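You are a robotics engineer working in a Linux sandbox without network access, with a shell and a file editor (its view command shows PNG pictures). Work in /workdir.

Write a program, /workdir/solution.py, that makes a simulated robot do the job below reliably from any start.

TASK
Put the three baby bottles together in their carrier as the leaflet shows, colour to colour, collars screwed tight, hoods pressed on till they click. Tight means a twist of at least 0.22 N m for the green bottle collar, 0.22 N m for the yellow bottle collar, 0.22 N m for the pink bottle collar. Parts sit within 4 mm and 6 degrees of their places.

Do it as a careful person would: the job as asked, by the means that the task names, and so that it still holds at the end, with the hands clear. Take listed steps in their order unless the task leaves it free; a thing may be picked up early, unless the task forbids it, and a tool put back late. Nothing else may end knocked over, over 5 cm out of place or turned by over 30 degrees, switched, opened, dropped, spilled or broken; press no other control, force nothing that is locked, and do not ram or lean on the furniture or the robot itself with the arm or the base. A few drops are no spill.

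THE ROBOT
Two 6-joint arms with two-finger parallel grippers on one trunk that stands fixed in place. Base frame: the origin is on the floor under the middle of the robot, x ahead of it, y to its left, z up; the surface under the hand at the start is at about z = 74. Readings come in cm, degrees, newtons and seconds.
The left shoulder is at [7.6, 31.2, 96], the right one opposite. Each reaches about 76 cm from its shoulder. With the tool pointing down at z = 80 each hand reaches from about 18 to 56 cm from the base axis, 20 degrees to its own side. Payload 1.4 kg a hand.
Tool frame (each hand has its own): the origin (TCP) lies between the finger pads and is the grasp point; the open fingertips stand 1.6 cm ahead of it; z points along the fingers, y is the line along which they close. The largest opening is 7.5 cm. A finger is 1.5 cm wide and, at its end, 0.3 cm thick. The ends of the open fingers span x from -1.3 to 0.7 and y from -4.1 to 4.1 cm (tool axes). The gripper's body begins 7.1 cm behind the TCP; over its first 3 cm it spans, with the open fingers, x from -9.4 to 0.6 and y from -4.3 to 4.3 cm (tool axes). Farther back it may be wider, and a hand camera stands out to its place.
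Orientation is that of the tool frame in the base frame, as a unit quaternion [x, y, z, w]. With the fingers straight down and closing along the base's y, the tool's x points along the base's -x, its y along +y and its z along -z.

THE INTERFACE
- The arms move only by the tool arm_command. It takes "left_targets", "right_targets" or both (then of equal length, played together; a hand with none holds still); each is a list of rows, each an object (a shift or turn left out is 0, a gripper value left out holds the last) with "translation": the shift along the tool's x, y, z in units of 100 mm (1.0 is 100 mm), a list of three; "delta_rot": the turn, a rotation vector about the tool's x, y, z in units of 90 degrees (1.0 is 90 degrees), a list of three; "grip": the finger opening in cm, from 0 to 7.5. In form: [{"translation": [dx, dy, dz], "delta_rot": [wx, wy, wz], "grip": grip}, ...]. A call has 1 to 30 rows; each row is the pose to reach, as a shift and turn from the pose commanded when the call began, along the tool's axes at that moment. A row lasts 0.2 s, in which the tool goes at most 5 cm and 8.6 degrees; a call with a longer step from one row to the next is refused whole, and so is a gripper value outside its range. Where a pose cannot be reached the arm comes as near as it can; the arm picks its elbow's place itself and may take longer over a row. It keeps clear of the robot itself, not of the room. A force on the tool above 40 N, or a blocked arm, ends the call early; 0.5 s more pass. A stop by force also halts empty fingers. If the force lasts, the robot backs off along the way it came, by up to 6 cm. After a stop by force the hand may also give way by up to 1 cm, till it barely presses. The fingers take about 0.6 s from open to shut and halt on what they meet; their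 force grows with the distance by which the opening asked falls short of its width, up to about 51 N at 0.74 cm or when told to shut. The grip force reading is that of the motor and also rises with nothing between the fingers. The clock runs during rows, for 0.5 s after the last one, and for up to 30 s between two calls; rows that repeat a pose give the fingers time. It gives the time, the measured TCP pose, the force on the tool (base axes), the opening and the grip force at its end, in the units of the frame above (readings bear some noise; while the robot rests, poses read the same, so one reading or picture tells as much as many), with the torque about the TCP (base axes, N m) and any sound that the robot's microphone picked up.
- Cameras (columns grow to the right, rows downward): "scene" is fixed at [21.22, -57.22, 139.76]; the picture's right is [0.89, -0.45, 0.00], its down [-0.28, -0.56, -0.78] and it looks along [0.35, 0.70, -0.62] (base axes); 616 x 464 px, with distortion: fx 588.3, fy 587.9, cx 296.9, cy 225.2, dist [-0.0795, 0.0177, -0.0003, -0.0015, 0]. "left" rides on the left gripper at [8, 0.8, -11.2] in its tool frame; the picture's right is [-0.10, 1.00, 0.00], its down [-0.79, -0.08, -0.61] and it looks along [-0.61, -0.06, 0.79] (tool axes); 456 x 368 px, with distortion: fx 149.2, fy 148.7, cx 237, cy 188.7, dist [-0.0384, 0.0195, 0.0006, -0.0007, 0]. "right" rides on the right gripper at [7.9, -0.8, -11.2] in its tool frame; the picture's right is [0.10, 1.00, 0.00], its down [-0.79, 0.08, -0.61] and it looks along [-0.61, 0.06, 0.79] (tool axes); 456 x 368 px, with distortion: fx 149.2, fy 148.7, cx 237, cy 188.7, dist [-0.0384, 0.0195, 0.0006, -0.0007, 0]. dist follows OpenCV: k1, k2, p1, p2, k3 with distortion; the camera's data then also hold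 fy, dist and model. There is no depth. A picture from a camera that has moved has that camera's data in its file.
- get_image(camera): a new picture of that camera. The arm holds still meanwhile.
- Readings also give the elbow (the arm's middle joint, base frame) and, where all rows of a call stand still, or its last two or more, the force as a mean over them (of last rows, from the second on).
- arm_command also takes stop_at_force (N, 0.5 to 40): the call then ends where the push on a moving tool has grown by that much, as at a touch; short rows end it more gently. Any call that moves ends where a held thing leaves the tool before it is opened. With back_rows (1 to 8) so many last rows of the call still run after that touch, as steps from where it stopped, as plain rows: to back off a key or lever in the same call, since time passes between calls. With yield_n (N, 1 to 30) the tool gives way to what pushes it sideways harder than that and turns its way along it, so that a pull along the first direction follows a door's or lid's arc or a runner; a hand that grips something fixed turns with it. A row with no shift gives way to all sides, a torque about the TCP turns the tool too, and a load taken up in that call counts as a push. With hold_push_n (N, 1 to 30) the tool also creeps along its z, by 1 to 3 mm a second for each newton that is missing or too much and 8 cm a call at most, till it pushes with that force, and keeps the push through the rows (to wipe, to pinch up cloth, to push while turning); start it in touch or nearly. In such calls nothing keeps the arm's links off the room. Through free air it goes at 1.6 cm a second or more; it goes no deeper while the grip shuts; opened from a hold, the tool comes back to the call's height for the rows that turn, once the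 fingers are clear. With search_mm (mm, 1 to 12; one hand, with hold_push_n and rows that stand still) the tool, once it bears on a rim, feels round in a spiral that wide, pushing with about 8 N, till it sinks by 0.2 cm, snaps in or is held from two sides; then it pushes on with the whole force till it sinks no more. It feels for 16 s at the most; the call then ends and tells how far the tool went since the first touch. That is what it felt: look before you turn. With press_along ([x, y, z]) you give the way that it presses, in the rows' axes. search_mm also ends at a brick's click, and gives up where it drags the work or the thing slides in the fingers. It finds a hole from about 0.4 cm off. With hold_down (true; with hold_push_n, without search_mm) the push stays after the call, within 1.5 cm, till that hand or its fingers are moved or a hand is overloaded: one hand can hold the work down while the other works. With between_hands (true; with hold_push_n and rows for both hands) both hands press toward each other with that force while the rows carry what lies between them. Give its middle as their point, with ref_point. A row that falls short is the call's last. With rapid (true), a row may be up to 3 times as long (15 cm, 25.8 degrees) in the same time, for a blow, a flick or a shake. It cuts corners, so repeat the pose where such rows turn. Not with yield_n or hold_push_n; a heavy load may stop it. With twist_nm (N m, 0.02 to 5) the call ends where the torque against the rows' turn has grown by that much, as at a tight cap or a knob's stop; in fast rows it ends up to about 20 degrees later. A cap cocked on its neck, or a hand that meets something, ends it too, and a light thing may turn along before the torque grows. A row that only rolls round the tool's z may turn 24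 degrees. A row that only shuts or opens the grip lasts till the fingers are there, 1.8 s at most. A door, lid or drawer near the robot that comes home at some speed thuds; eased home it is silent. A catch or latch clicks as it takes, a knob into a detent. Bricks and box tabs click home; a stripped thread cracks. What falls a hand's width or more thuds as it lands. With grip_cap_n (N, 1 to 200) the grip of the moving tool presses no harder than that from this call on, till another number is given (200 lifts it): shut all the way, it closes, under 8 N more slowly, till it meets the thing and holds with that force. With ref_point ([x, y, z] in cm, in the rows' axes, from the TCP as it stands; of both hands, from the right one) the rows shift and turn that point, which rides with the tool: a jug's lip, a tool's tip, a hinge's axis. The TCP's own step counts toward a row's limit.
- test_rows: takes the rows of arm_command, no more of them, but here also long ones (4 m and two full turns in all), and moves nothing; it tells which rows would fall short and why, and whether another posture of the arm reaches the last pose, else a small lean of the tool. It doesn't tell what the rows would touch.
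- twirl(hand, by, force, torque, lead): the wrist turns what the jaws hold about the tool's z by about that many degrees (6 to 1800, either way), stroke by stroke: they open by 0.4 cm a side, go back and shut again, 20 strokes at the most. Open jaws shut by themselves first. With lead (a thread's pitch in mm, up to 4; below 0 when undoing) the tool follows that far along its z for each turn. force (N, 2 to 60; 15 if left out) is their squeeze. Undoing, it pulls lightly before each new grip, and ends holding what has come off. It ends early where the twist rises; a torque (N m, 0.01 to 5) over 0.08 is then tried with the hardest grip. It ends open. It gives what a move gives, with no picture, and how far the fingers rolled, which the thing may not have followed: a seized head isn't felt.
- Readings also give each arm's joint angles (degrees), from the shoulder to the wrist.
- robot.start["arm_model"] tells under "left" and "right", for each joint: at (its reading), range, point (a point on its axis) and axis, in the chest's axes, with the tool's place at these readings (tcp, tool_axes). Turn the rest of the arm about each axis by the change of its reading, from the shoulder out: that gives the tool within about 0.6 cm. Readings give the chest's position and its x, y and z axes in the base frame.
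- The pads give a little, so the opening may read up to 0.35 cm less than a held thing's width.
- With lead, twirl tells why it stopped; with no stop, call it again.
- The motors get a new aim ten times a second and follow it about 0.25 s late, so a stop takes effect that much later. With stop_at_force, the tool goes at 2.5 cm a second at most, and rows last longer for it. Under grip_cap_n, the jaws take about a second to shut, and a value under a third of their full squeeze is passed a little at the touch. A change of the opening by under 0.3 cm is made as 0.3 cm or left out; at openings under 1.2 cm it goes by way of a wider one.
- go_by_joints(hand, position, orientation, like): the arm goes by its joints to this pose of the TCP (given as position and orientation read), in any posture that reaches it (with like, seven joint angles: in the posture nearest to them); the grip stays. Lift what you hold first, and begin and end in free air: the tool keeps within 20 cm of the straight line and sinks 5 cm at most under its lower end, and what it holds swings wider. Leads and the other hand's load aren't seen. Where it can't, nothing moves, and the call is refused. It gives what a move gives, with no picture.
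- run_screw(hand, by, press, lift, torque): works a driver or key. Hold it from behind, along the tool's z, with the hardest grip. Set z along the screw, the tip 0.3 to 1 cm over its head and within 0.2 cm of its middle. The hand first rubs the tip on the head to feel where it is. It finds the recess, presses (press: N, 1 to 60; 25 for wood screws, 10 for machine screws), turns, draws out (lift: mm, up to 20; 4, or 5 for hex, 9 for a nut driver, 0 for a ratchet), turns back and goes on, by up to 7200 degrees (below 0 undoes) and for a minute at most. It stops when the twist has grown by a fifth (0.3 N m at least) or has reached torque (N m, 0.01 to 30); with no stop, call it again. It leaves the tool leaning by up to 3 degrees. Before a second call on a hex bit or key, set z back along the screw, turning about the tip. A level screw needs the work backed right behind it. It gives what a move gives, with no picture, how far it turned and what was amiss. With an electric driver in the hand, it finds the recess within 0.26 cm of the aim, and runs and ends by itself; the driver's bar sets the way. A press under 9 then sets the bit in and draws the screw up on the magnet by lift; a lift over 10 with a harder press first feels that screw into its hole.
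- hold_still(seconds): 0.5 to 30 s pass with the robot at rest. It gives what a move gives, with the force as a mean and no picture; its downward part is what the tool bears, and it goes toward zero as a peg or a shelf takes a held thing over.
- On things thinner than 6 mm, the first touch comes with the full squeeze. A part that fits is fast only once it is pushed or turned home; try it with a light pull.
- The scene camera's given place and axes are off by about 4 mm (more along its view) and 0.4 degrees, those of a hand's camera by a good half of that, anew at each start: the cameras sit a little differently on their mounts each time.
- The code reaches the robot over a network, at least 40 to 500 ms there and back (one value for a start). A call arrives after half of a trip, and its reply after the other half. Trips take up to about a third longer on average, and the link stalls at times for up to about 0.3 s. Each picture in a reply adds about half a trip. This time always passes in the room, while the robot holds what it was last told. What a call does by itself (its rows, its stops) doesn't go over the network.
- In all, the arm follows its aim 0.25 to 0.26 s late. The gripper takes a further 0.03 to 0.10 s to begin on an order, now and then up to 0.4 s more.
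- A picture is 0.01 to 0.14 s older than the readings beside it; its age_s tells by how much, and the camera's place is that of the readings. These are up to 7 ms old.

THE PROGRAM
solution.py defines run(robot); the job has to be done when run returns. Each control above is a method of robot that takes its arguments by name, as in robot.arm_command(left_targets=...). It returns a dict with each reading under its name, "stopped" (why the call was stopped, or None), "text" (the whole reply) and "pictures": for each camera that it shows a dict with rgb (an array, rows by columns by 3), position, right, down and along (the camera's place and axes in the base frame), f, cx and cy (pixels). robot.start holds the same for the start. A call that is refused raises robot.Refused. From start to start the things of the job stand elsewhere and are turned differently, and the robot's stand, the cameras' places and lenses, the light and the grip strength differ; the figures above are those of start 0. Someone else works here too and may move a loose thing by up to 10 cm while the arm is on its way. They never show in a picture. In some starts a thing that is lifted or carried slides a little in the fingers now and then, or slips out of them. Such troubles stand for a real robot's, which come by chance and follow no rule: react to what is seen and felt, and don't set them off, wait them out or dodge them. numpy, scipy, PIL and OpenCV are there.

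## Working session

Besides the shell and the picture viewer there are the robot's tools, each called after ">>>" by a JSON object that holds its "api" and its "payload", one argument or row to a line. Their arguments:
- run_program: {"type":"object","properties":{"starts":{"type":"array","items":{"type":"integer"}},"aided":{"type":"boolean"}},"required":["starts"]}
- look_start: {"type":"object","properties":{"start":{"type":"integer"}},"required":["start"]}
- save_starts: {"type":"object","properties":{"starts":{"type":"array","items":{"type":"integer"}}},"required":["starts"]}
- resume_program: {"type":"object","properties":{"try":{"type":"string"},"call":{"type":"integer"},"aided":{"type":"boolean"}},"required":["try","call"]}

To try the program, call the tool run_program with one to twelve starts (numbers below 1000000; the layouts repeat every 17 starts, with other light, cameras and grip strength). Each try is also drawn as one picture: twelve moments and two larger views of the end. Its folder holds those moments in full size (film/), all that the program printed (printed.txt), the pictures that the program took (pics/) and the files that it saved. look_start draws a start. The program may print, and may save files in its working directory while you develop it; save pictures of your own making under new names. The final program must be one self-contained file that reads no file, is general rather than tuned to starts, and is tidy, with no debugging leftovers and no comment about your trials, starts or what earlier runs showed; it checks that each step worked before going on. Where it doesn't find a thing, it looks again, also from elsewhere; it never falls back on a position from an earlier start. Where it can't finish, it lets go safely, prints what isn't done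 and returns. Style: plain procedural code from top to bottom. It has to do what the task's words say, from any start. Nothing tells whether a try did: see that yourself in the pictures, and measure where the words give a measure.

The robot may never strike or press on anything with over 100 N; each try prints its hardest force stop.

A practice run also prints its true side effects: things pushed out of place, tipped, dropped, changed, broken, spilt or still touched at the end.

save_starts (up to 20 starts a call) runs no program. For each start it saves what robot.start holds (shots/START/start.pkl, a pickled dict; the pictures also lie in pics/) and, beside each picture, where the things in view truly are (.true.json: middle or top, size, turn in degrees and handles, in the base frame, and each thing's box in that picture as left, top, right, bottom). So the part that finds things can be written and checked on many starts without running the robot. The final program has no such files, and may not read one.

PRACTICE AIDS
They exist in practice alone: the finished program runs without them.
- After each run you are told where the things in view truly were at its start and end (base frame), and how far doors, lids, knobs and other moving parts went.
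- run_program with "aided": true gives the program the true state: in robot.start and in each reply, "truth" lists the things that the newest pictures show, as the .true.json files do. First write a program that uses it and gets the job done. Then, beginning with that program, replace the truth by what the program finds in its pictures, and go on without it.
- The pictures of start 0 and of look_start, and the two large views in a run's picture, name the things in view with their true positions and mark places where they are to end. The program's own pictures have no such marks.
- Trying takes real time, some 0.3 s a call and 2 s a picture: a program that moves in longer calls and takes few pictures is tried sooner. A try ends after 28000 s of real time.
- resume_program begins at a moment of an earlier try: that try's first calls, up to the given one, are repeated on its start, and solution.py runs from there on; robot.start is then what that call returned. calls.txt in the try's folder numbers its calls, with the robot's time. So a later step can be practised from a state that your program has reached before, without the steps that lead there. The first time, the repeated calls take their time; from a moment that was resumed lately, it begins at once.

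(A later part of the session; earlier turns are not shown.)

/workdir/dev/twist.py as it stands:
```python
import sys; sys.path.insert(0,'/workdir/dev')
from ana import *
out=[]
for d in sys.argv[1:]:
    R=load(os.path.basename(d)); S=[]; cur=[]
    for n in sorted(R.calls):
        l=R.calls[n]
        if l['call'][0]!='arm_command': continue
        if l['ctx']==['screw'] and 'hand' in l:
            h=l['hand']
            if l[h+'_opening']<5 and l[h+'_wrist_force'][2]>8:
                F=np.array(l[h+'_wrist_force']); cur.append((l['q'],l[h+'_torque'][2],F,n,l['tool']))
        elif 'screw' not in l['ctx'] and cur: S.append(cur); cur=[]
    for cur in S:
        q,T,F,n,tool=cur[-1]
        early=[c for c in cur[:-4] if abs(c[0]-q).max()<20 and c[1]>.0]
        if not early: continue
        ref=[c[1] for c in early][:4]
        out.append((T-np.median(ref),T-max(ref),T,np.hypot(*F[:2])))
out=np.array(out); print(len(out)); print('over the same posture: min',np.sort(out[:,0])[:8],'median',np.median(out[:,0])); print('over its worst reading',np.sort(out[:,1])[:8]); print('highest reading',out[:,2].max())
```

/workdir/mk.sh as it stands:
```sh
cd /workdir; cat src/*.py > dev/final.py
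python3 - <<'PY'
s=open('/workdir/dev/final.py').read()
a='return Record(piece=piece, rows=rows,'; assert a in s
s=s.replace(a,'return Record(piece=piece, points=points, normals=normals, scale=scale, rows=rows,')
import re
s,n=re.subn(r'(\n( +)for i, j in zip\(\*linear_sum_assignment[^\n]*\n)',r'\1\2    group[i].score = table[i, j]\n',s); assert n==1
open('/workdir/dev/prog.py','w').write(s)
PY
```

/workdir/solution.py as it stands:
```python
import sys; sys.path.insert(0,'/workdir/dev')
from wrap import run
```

```bash
cd /workdir && sed -i 's/        q,T,F,n,tool=cur\[-1\]/        q,T,F,n,tool=max(cur[-2:],key=lambda c:c[1])/' dev/twist.py && python3 dev/twist.py runs/050_* runs/055_* runs/056_*; grep -h TIGHT runs/05[56]_*/trace.txt | awk '{print}' | cut -c12-70 | sort -k5 | head -60 | paste - - | cut -c1-130
```

```text
72
over the same posture: min [0.02 0.26 0.29 0.3  0.3  0.31 0.31 0.31] median 0.39249999999999996
over its worst reading [-0.01  0.22  0.25  0.27  0.29  0.29  0.3   0.3 ]
highest reading 0.72
at 630 [0.11 0.1  0.08 0.2  0.55] base 0.11	at 630 [0.08 0.1  0.11 0.16 0.42] base 0.08499999999999999
at 630 [0.11 0.1  0.11 0.18 0.57] base 0.095	at 645 [0.09 0.1  0.24 0.33 0.53] base 0.095
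at 645 [0.09 0.1  0.37 0.31 0.49] base 0.09	at 630 [0.09 0.09 0.06 0.2  0.59] base 0.10500000000000001
at 645 [0.11 0.11 0.06 0.39 0.54] base 0.11	at 630 [0.11 0.07 0.07 0.24 0.6 ] base 0.095
at 630 [0.07 0.09 0.08 0.14 0.47] base 0.09	at 630 [0.13 0.12 0.08 0.18 0.43] base 0.09
at 630 [0.14 0.12 0.08 0.21 0.6 ] base 0.08	at 630 [0.07 0.09 0.08 0.26 0.44] base 0.1
at 630 [0.09 0.11 0.08 0.29 0.61] base 0.08499999999999999	at 615 [0.13 0.08 0.09 0.14 0.44] base 0.095
at 630 [0.12 0.09 0.09 0.19 0.41] base 0.09	at 630 [0.1  0.11 0.09 0.25 0.41] base 0.09
at 630 [0.1  0.09 0.09 0.29 0.62] base 0.08	at 630 [0.07 0.08 0.1  0.17 0.4 ] base 0.09
at 630 [0.11 0.15 0.1  0.28 0.54] base 0.09	at 645 [0.1  0.12 0.1  0.36 0.46] base 0.1
at 630 [0.11 0.11 0.11 0.08 0.4 ] base 0.095	at 630 [0.1  0.11 0.11 0.14 0.4 ] base 0.1
at 630 [0.12 0.13 0.11 0.15 0.47] base 0.1	at 630 [0.08 0.07 0.11 0.15 0.48] base 0.09
at 630 [0.16 0.11 0.11 0.17 0.42] base 0.095	at 630 [0.08 0.11 0.11 0.26 0.54] base 0.1
at 630 [0.1  0.13 0.11 0.27 0.52] base 0.09	at 630 [0.1  0.08 0.12 0.09 0.42] base 0.09
at 630 [0.12 0.13 0.12 0.13 0.51] base 0.095	at 630 [0.05 0.12 0.12 0.16 0.4 ] base 0.1
at 630 [0.14 0.11 0.12 0.24 0.64] base 0.12	at 645 [0.1  0.12 0.12 0.25 0.48] base 0.09
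at 630 [0.11 0.12 0.12 0.26 0.65] base 0.125	at 645 [0.08 0.15 0.12 0.35 0.52] base 0.095
at 630 [0.16 0.16 0.13 0.13 0.45] base 0.095	at 630 [0.14 0.11 0.13 0.13 0.53] base 0.11
at 630 [0.1  0.08 0.13 0.17 0.66] base 0.11499999999999999	at 630 [0.15 0.15 0.13 0.19 0.42] base 0.08
at 630 [0.09 0.13 0.13 0.27 0.5 ] base 0.11	at 630 [0.13 0.11 0.13 0.33 0.49] base 0.1
at 645 [0.1  0.11 0.13 0.33 0.7 ] base 0.1	at 645 [0.15 0.11 0.13 0.41 0.47] base 0.11
at 630 [0.1  0.13 0.14 0.08 0.48] base 0.095	at 630 [0.13 0.15 0.14 0.12 0.47] base 0.095
at 630 [0.11 0.11 0.14 0.24 0.59] base 0.095	at 630 [0.15 0.12 0.15 0.23 0.4 ] base 0.1
at 630 [0.12 0.11 0.16 0.21 0.53] base 0.12	at 645 [0.11 0.07 0.16 0.25 0.56] base 0.105
at 645 [0.1  0.12 0.16 0.33 0.64] base 0.065	at 630 [0.2  0.18 0.16 0.35 0.47] base 0.125
at 660 [0.1  0.14 0.25 0.36 0.43] base 0.095	at 645 [0.11 0.14 0.27 0.29 0.76] base 0.13
at 675 [0.16 0.28 0.31 0.33 0.72] base 0.10500000000000001	at 660 [0.13 0.08 0.36 0.13 0.69] base 0.08499999999999999
```

```bash
cd /workdir && sed -i 's/        out.append((T-np.median(ref)/        if T-np.median(ref)<.27: print(d,n,[c[1] for c in cur[-8:]],ref)\n        out.append((T-np.median(ref)/' dev/twist.py && python3 dev/twist.py runs/050_* runs/055_* runs/056_* | head -3
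```

```text
runs/050_start32 682 [0.16, 0.11, 0.09, -0.1, -0.07, 0.19, 0.4, -0.06] [0.15, 0.15, 0.11, 0.14]
runs/055_start212 433 [0.12, -0.03, -0.01, 0.17, 0.1, 0.11, 0.14, -0.08] [0.1, 0.14, 0.15, 0.09]
72
```

```bash
cd /workdir && sh mk.sh && cp dev/final.py solution.py && cp solution.py old/solution_057.py && awk 'length>120' solution.py | wc -l; grep -n -i "open(\|pickle\|truth\|/workdir\|debug\|trial\|start [0-9]" solution.py; grep -n "print(" solution.py; python3 dev/lint.py solution.py | grep -v "unused local"; grep -n "^import\|^from" solution.py; tail -c 200 solution.py | cat -A | tail -3
```

```text
0
1748:        print('Trouble:', trouble)
1882:        print('All three bottles are put together.')
1884:        print(f'Not done: the {"s, ".join(left)}s ({trouble}).')
1886:        print('The hands could not be taken away.')
unused globals []
fields never read []
longest line 120 lines 1886
7:from collections import namedtuple
9:import cv2
10:import numpy as np
11:from scipy import ndimage
12:from scipy.optimize import linear_sum_assignment
13:from scipy.spatial import ConvexHull
14:from scipy.spatial.transform import Rotation
        print(f'Not done: the {"s, ".join(left)}s ({trouble}).')$
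    if not any(attempt(job, stand_back) for _ in range(3)):$
        print('The hands could not be taken away.')$
```

>>> {"api": "run_program", "payload": {
  "starts": [1001,1003,1005,1007,1009,1011],
  "aided": false
}}

```text
start 1001: the program ran to its end; ended at 1483 s after 861 calls; force stops 0; side effects: none; picture: runs/057_start1001/film.png
truly, at the start (base frame, cm): bottle carrier middle [56.5, 15.9, 75.9], turned 87.0 degrees; green sleeved bottle middle [42.0, 54.8, 79.6], turned 161.0 degrees; vent tube middle [31.8, 41.0, 79.3], turned -88.0 degrees; teat middle [31.4, 20.6, 76.1], turned -152.0 degrees; yellow sleeved bottle middle [29.8, 29.2, 79.6], turned 152.0 degrees; vent tube middle [38.3, 41.2, 79.3], turned -88.0 degrees; teat middle [57.8, -12.5, 76.1], turned -78.0 degrees; pink sleeved bottle middle [56.2, 35.1, 79.6], turned 44.0 degrees; vent tube middle [44.8, 41.5, 79.3], turned -88.0 degrees; teat middle [46.7, 11.2, 76.1], turned -99.0 degrees; green bottle collar middle [62.6, -20.5, 75.3], turned -160.0 degrees; green bottle hood middle [29.0, -0.7, 76.0], turned 37.0 degrees; yellow bottle collar middle [40.8, 2.1, 75.3], turned 156.0 degrees; yellow bottle hood middle [36.5, -10.1, 76.0], turned 59.0 degrees; pink bottle collar middle [38.3, 16.4, 75.3], turned 164.0 degrees; pink bottle hood middle [46.9, -10.5, 76.0], turned -4.0 degrees
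truly, at the end (base frame, cm): bottle carrier middle [56.8, 15.8, 75.9], turned 87.0 degrees; green sleeved bottle middle [56.4, 7.8, 80.3], turned 101.0 degrees; yellow sleeved bottle middle [56.9, 15.9, 80.3], turned 118.0 degrees; vent tube middle [56.9, 16.0, 81.9], turned -120.0 degrees; pink sleeved bottle middle [57.2, 23.8, 80.3], turned 15.0 degrees; vent tube middle [56.4, 7.9, 81.9], turned -137.0 degrees; green bottle collar middle [56.4, 7.8, 86.2], turned -25.0 degrees; green bottle hood middle [56.4, 7.8, 88.9], turned 97.0 degrees; yellow bottle collar middle [56.9, 15.9, 86.2], turned -78.0 degrees; yellow bottle hood middle [56.9, 15.9, 88.9], turned 106.0 degrees; pink bottle collar middle [57.2, 23.8, 86.2], turned -84.0 degrees; pink bottle hood middle [57.2, 23.8, 88.9], turned 27.0 degrees; drying stand middle [38.4, 41.3, 76.5], turned -88.0 degrees; teal baby t-shirt middle [49.0, -60.7, 76.0], its own corners (two of the hem, then the upper outer ends) [[46.7, -62.0, 74.1], [41.6, -54.7, 75.0], [44.9, -58.5, 74.8], [56.9, -67.4, 74.1]], the middle of its top edge [49.2, -49.0, 74.2], 32% lying open
Trouble: the white teat does not sit right
All three bottles are put together.

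start 1003: the program ran to its end; ended at 1834 s after 858 calls; force stops 0; side effects: none; picture: runs/057_start1003/film.png
truly, at the start (base frame, cm): bottle carrier middle [46.8, 16.6, 75.9], turned -94.0 degrees; green sleeved bottle middle [30.2, 36.8, 79.6], turned 136.0 degrees; vent tube middle [44.1, 54.0, 79.3], turned -124.0 degrees; teat middle [70.2, -11.4, 76.1], turned -161.0 degrees; yellow sleeved bottle middle [34.9, 24.6, 79.6], turned 127.0 degrees; vent tube middle [49.4, 50.3, 79.3], turned -124.0 degrees; teat middle [43.9, -8.5, 76.1], turned -168.0 degrees; pink sleeved bottle middle [45.5, 34.2, 79.6], turned 1.0 degrees; vent tube middle [54.8, 46.6, 79.3], turned -124.0 degrees; teat middle [57.9, 15.2, 76.1], turned 32.0 degrees; green bottle collar middle [59.4, 7.8, 75.3], turned 24.0 degrees; green bottle hood middle [36.4, 4.2, 76.0], turned -42.0 degrees; yellow bottle collar middle [35.6, 13.7, 75.3], turned 121.0 degrees; yellow bottle hood middle [32.0, -8.0, 76.0], turned -63.0 degrees; pink bottle collar middle [59.4, -11.5, 75.3], turned -70.0 degrees; pink bottle hood middle [58.1, -2.9, 76.0], turned 66.0 degrees
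truly, at the end (base frame, cm): bottle carrier middle [46.8, 16.6, 75.9], turned -94.0 degrees; green sleeved bottle middle [47.4, 24.6, 80.3], turned 103.0 degrees; vent tube middle [47.3, 24.6, 81.9], turned -155.0 degrees; yellow sleeved bottle middle [46.8, 16.6, 80.3], turned 115.0 degrees; vent tube middle [46.7, 16.6, 81.9], turned -158.0 degrees; pink sleeved bottle middle [46.4, 8.6, 80.3], turned -99.0 degrees; vent tube middle [46.4, 8.7, 81.9], turned 139.0 degrees; green bottle collar middle [47.4, 24.6, 86.2], turned 178.0 degrees; green bottle hood middle [47.4, 24.6, 88.9], turned 4.0 degrees; yellow bottle collar middle [46.8, 16.6, 86.2], turned -111.0 degrees; yellow bottle hood middle [46.8, 16.6, 88.9], turned -46.0 degrees; pink bottle collar middle [46.4, 8.6, 86.2], turned 19.0 degrees; pink bottle hood middle [46.4, 8.6, 88.9], turned 83.0 degrees; teal baby t-shirt middle [49.0, -55.7, 76.0], its own corners (two of the hem, then the upper outer ends) [[46.7, -57.0, 74.1], [41.6, -49.7, 75.0], [44.9, -53.6, 74.8], [56.9, -62.4, 74.1]], the middle of its top edge [49.2, -44.0, 74.2], 32% lying open; drying stand middle [49.4, 50.3, 76.5], turned -125.0 degrees
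Trouble: the yellow bottle is not to be seen where it was
Trouble: the yellow bottle is not to be seen where it was
Trouble: the yellow bottle is not to be seen where it was
Trouble: the yellow collar can not be seated as it is held
All three bottles are put together.

start 1005: the program ran to its end; ended at 1522 s after 919 calls; force stops 0; side effects: none; picture: runs/057_start1005/film.png
truly, at the start (base frame, cm): bottle carrier middle [52.9, 23.2, 75.9], turned -94.0 degrees; green sleeved bottle middle [34.6, 30.7, 79.6], turned -154.0 degrees; vent tube middle [42.9, 51.7, 79.3], turned -58.0 degrees; teat middle [55.2, 6.6, 76.1], turned 55.0 degrees; yellow sleeved bottle middle [33.1, 49.8, 79.6], turned 143.0 degrees; vent tube middle [48.4, 55.2, 79.3], turned -58.0 degrees; teat middle [38.9, 5.9, 76.1], turned -89.0 degrees; pink sleeved bottle middle [35.5, 20.1, 79.6], turned -108.0 degrees; vent tube middle [53.9, 58.6, 79.3], turned -58.0 degrees; teat middle [44.0, -13.2, 76.1], turned 79.0 degrees; green bottle collar middle [55.9, -24.8, 75.3], turned -143.0 degrees; green bottle hood middle [65.6, -20.5, 76.0], turned 24.0 degrees; yellow bottle collar middle [43.6, 28.5, 75.3], turned 5.0 degrees; yellow bottle hood middle [50.0, -12.8, 76.0], turned -175.0 degrees; pink bottle collar middle [58.3, -6.3, 75.3], turned 111.0 degrees; pink bottle hood middle [47.7, -0.3, 76.0], turned -144.0 degrees
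truly, at the end (base frame, cm): bottle carrier middle [53.0, 23.2, 75.9], turned -94.0 degrees; green sleeved bottle middle [53.6, 31.2, 80.3], turned -167.0 degrees; vent tube middle [53.6, 31.3, 81.9], turned -117.0 degrees; yellow sleeved bottle middle [53.0, 23.2, 80.3], turned 87.0 degrees; vent tube middle [52.9, 23.2, 81.9], turned -97.0 degrees; pink sleeved bottle middle [52.5, 15.2, 80.3], turned -126.0 degrees; vent tube middle [52.5, 15.3, 81.9], turned -119.0 degrees; green bottle collar middle [53.6, 31.2, 86.2], turned 39.0 degrees; green bottle hood middle [53.6, 31.2, 88.9], turned 82.0 degrees; yellow bottle collar middle [53.0, 23.2, 86.2], turned 109.0 degrees; yellow bottle hood middle [53.0, 23.2, 88.9], turned -132.0 degrees; pink bottle collar middle [52.5, 15.2, 86.2], turned -97.0 degrees; pink bottle hood middle [52.5, 15.2, 88.9], turned -159.0 degrees; drying stand middle [48.4, 55.2, 76.5], turned -58.0 degrees; teal baby t-shirt middle [54.0, -55.7, 76.0], its own corners (two of the hem, then the upper outer ends) [[51.7, -57.0, 74.1], [46.6, -49.7, 75.0], [49.9, -53.5, 74.8], [61.9, -62.4, 74.1]], the middle of its top edge [54.2, -44.0, 74.2], 32% lying open
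Trouble: the white teat does not sit right
Trouble: the white teat does not sit right
Trouble: the white teat does not sit right
Trouble: the white teat does not sit right
All three bottles are put together.

start 1007: the program ran to its end; ended at 1600 s after 792 calls; force stops 0; side effects: none; picture: runs/057_start1007/film.png
truly, at the start (base frame, cm): bottle carrier middle [38.3, 11.3, 75.9], turned -89.0 degrees; green sleeved bottle middle [27.0, 13.0, 79.6], turned -83.0 degrees; vent tube middle [29.8, 36.9, 79.3], turned -64.0 degrees; teat middle [40.3, -8.2, 76.1], turned 87.0 degrees; yellow sleeved bottle middle [26.1, 25.5, 79.6], turned -51.0 degrees; vent tube middle [35.7, 39.7, 79.3], turned -64.0 degrees; teat middle [47.7, -1.9, 76.1], turned 100.0 degrees; pink sleeved bottle middle [47.9, 20.6, 79.6], turned 73.0 degrees; vent tube middle [41.5, 42.5, 79.3], turned -64.0 degrees; teat middle [30.4, 4.2, 76.1], turned -15.0 degrees; green bottle collar middle [42.1, -20.8, 75.3], turned 89.0 degrees; green bottle hood middle [20.0, -5.4, 76.0], turned -134.0 degrees; yellow bottle collar middle [36.7, -33.7, 75.3], turned -71.0 degrees; yellow bottle hood middle [29.8, -8.7, 76.0], turned 160.0 degrees; pink bottle collar middle [56.4, -30.8, 75.3], turned -25.0 degrees; pink bottle hood middle [19.5, -15.7, 76.0], turned 61.0 degrees
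truly, at the end (base frame, cm): bottle carrier middle [38.4, 11.3, 75.9], turned -89.0 degrees; green sleeved bottle middle [38.2, 19.4, 80.3], turned -67.0 degrees; vent tube middle [38.4, 3.3, 81.9], turned 176.0 degrees; yellow sleeved bottle middle [38.4, 11.4, 80.3], turned -78.0 degrees; vent tube middle [38.4, 11.5, 81.9], turned -124.0 degrees; pink sleeved bottle middle [38.4, 3.4, 80.3], turned -18.0 degrees; green bottle collar middle [38.2, 19.4, 86.2], turned -125.0 degrees; green bottle hood middle [38.2, 19.4, 88.9], turned -90.0 degrees; yellow bottle collar middle [38.4, 11.4, 86.2], turned 108.0 degrees; yellow bottle hood middle [38.4, 11.4, 88.9], turned 146.0 degrees; pink bottle collar middle [38.4, 3.4, 86.2], turned 85.0 degrees; pink bottle hood middle [38.4, 3.4, 88.9], turned 15.0 degrees; drying stand middle [35.7, 39.7, 76.5], turned -64.0 degrees; teal baby t-shirt middle [39.0, -65.7, 76.0], its own corners (two of the hem, then the upper outer ends) [[36.7, -67.0, 74.1], [31.6, -59.7, 75.0], [34.9, -63.6, 74.8], [46.9, -72.4, 74.1]], the middle of its top edge [39.2, -54.0, 74.2], 32% lying open
Trouble: the white teat does not sit right
Trouble: the white teat does not sit right
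All three bottles are put together.

start 1009: the program ran to its end; ended at 1561 s after 790 calls; force stops 0; side effects: none; picture: runs/057_start1009/film.png
truly, at the start (base frame, cm): bottle carrier middle [51.7, 7.7, 75.9], turned -92.0 degrees; green sleeved bottle middle [57.8, 29.5, 79.6], turned 159.0 degrees; vent tube middle [45.2, 39.9, 79.3], turned -97.0 degrees; teat middle [41.2, -7.1, 76.1], turned 108.0 degrees; yellow sleeved bottle middle [35.6, 47.1, 79.6], turned 34.0 degrees; vent tube middle [51.6, 39.2, 79.3], turned -97.0 degrees; teat middle [31.9, 16.3, 76.1], turned -101.0 degrees; pink sleeved bottle middle [38.8, 24.5, 79.6], turned 75.0 degrees; vent tube middle [58.1, 38.4, 79.3], turned -97.0 degrees; teat middle [60.7, -7.6, 76.1], turned 120.0 degrees; green bottle collar middle [50.8, -9.5, 75.3], turned -55.0 degrees; green bottle hood middle [35.8, -14.9, 76.0], turned -37.0 degrees; yellow bottle collar middle [45.9, -30.4, 75.3], turned -162.0 degrees; yellow bottle hood middle [39.4, 0.3, 76.0], turned 159.0 degrees; pink bottle collar middle [39.5, 11.6, 75.3], turned -177.0 degrees; pink bottle hood middle [64.1, -36.3, 76.0], turned -78.0 degrees
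truly, at the end (base frame, cm): bottle carrier middle [52.0, 7.7, 75.9], turned -92.0 degrees; green sleeved bottle middle [52.3, 15.7, 80.3], turned 129.0 degrees; vent tube middle [52.4, 15.7, 81.9], turned -143.0 degrees; yellow sleeved bottle middle [52.1, 7.7, 80.3], turned -30.0 degrees; vent tube middle [52.0, 7.8, 81.9], turned -143.0 degrees; pink sleeved bottle middle [51.6, -0.2, 80.3], turned 53.0 degrees; vent tube middle [51.5, -0.2, 81.9], turned -147.0 degrees; teat middle [51.5, -0.2, 88.1], turned 107.0 degrees; green bottle collar middle [52.3, 15.7, 86.2], turned 40.0 degrees; green bottle hood middle [52.3, 15.7, 88.9], turned 7.0 degrees; yellow bottle collar middle [52.1, 7.7, 86.2], turned 6.0 degrees; yellow bottle hood middle [52.1, 7.7, 88.9], turned 145.0 degrees; pink bottle collar middle [51.6, -0.2, 86.2], turned -86.0 degrees; pink bottle hood middle [51.6, -0.2, 88.9], turned -48.0 degrees; drying stand middle [51.7, 39.1, 76.5], turned -97.0 degrees; teal baby t-shirt middle [54.0, -65.7, 76.0], its own corners (two of the hem, then the upper outer ends) [[51.7, -67.0, 74.1], [46.6, -59.7, 75.0], [49.9, -63.6, 74.8], [61.9, -72.4, 74.1]], the middle of its top edge [54.2, -54.0, 74.2], 32% lying open
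All three bottles are put together.

start 1011: the program ran to its end; ended at 1928 s after 1013 calls; force stops 0; side effects: none; picture: runs/057_start1011/film.png
truly, at the start (base frame, cm): bottle carrier middle [56.4, 11.4, 75.9], turned -90.0 degrees; green sleeved bottle middle [33.5, 30.7, 79.6], turned 161.0 degrees; vent tube middle [45.2, 38.0, 79.3], turned -84.0 degrees; teat middle [45.2, 9.6, 76.1], turned 28.0 degrees; yellow sleeved bottle middle [42.6, 22.7, 79.6], turned 0.0 degrees; vent tube middle [51.6, 38.7, 79.3], turned -84.0 degrees; teat middle [42.7, -14.2, 76.1], turned 134.0 degrees; pink sleeved bottle middle [48.9, 49.6, 79.6], turned 67.0 degrees; vent tube middle [58.1, 39.3, 79.3], turned -84.0 degrees; teat middle [39.9, -26.4, 76.1], turned 40.0 degrees; green bottle collar middle [60.5, -5.7, 75.3], turned 177.0 degrees; green bottle hood middle [66.1, -16.4, 76.0], turned -23.0 degrees; yellow bottle collar middle [34.2, 8.7, 75.3], turned 35.0 degrees; yellow bottle hood middle [55.1, -27.1, 76.0], turned -167.0 degrees; pink bottle collar middle [43.6, -2.6, 75.3], turned -178.0 degrees; pink bottle hood middle [52.5, -9.2, 76.0], turned -85.0 degrees
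truly, at the end (base frame, cm): bottle carrier middle [57.0, 11.2, 75.9], turned -89.0 degrees; green sleeved bottle middle [57.0, 19.2, 80.3], turned 138.0 degrees; vent tube middle [57.2, 3.1, 81.9], turned -139.0 degrees; yellow sleeved bottle middle [57.0, 11.1, 80.3], turned -2.0 degrees; vent tube middle [57.0, 11.2, 81.9], turned -118.0 degrees; pink sleeved bottle middle [57.2, 3.1, 80.3], turned -1.0 degrees; vent tube middle [56.9, 19.2, 81.9], turned -117.0 degrees; green bottle collar middle [57.0, 19.2, 86.2], turned -47.0 degrees; green bottle hood middle [57.0, 19.2, 88.9], turned 23.0 degrees; yellow bottle collar middle [57.0, 11.1, 86.2], turned 161.0 degrees; yellow bottle hood middle [57.0, 11.1, 88.9], turned -106.0 degrees; pink bottle collar middle [57.2, 3.1, 86.2], turned -43.0 degrees; pink bottle hood middle [57.2, 3.1, 88.9], turned 174.0 degrees; drying stand middle [51.6, 38.7, 76.5], turned -84.0 degrees; teal baby t-shirt middle [54.0, -65.7, 76.0], its own corners (two of the hem, then the upper outer ends) [[51.7, -67.0, 74.1], [46.6, -59.7, 75.0], [49.9, -63.6, 74.8], [61.9, -72.4, 74.1]], the middle of its top edge [54.2, -54.0, 74.2], 32% lying open
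Trouble: the white teat does not sit right
Trouble: the white teat does not sit right
Trouble: the white teat does not sit right
Trouble: the left hand does not get into place
Trouble: the pink hood does not sit right
All three bottles are put together.
```

```bash
cd /workdir; cmp solution.py dev/final.py && echo same; ls runs/057_start1003/pics | grep png | awk -F_ '$1>430 && $1<620' | tr '\n' ' '
```

```text
same
433_left.png 445_left.png 449_left.png 454_left.png 455_scene.png 459_scene.png 460_left.png 464_scene.png 466_left.png 468_left.png 470_left.png 472_left.png 475_right.png 477_right.png 479_right.png 481_right.png 485_scene.png 486_left.png 490_scene.png 492_left.png 494_left.png 496_left.png 498_left.png 501_right.png 503_right.png 505_right.png 507_right.png 510_scene.png 511_left.png 515_scene.png 517_left.png 519_left.png 521_left.png 523_left.png 526_right.png 528_right.png 530_right.png 532_right.png 538_left.png 547_left.png 549_left.png 552_left.png 558_left.png 559_scene.png 562_scene.png 563_left.png 566_left.png 577_left.png 578_scene.png 580_left.png 583_left.png 594_left.png 606_left.png 618_left.png 
```

View /workdir/runs/057_start1003/film.png

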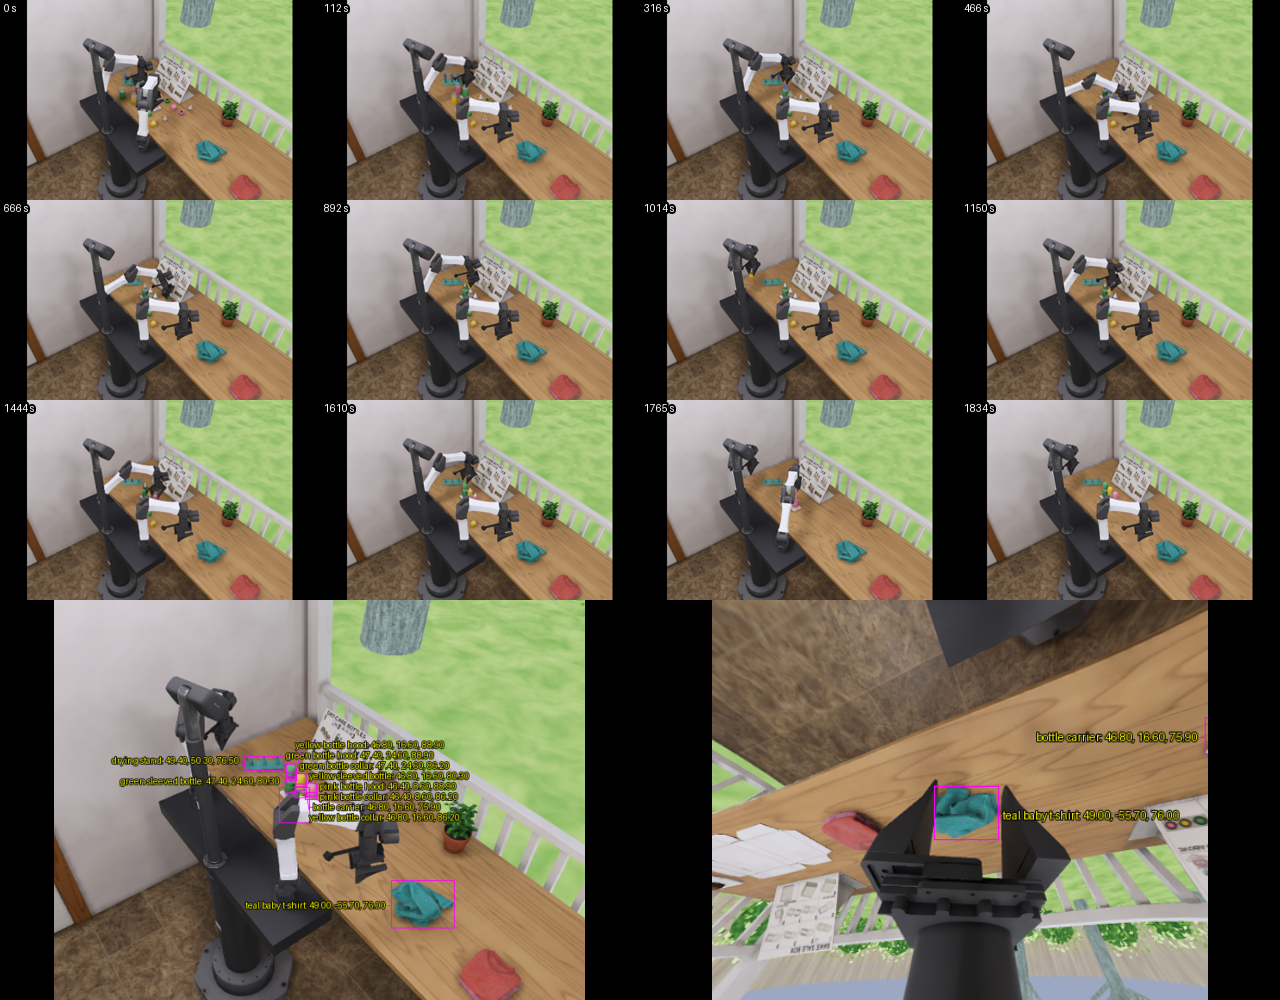

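```bash
cd /workdir; cmp solution.py dev/final.py && echo same; wc -l solution.py; cat runs/057_start1003/printed.txt | head -40; ls runs/057_start1003/pics | wc -l
```

```text
same
1886 solution.py
Trouble: the yellow bottle is not to be seen where it was
Trouble: the yellow bottle is not to be seen where it was
Trouble: the yellow bottle is not to be seen where it was
Trouble: the yellow collar can not be seated as it is held
All three bottles are put together.
420
```

View /workdir/runs/057_start1003/pics/460_left.png

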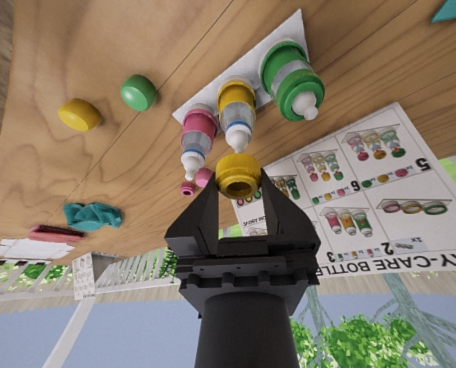

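View /workdir/runs/057_start1003/pics/563_left.png

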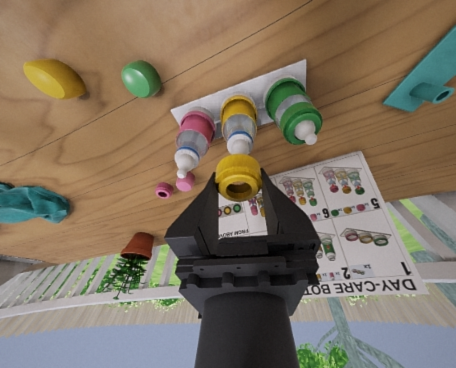

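```bash
cd /workdir; grep -n "not to be seen" -B32 -A12 solution.py | sed -n 1,160p
```

```text
1460-        job.targets[part.colour] = part
1461-    else:
1462-        target.pieces[part.kind] = part.colour, SEAT[part.kind].height
1463-    job.parts.remove(target if part.kind == 'bottle' else part)
1464-
1465-
1466-def sits_right(job, part):
1467-    """Whether a part has been seen on its seat, straight and all the way down."""
1468-    if not part.over or not part.seen or part.doubted:
1469-        return False
1470-    (foot, axes), (own_foot, own_axes) = seat_pose(job, part.kind, part.over), part_pose(job, part)
1471-    miss, tilt = own_foot - foot, angle_between(own_axes[:, 2], axes[:, 2])
1472-    if part.kind == 'vent':  # only its top shows, and once that is down the neck centres it
1473-        miss += GRIP['vent'].height * (own_axes[:, 2] - axes[:, 2])
1474-        return np.hypot(*miss[:2]) < .9 and miss[2] < .7
1475-    return np.hypot(*miss[:2]) < .4 and miss[2] < .5 and tilt < SEAT[part.kind].tilt * (.5 + .5 * part.seatings)
1476-
1477-
1478-# ---------------------------------------------------------------- handling parts
1479-
1480-# Shifts (along the hand and across it) that are tried in turn when a part catches on its way in.
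1481-FEELS = [(0, 0), (.2, 0), (-.2, 0), (0, .2), (0, -.2), (.35, 0), (-.35, 0)]
1482-COLLAR_TRAVEL, COLLAR_TURN = .5, 600        # how far a collar sinks, and about how far it turns
1483-SCREW_PUSH, TIGHT_TWIST = 16, .3
1484-
1485-
1486-def confirm(job, hand, part, place):
1487-    """Look, and make sure that the part is still about at this place."""
1488-    look(job, hand)
1489-    if misfits(part, .22):
1490-        doubt(job, part)
1491-    if part.doubted:
1492:        raise RuntimeError(f'{name(part)} is not to be seen where it was')
1493-    if np.linalg.norm(part_pose(job, part)[0] - place) > 1.5:
1494-        raise RuntimeError(f'{name(part)} has moved')
1495-
1496-
1497-def confirm_held(job, part):
1498-    if job.arms[part.hand].opening < .5:
1499-        raise RuntimeError(f'{name(part)} is not in the fingers')
1500-
1501-
1502-def pick(job, part, plan):
1503-    """Take a part and lift it out, unless it turns out to sit right already."""
1504-    stance, grip, place = plan.stance, part.grip, part_pose(job, part)[0]
```

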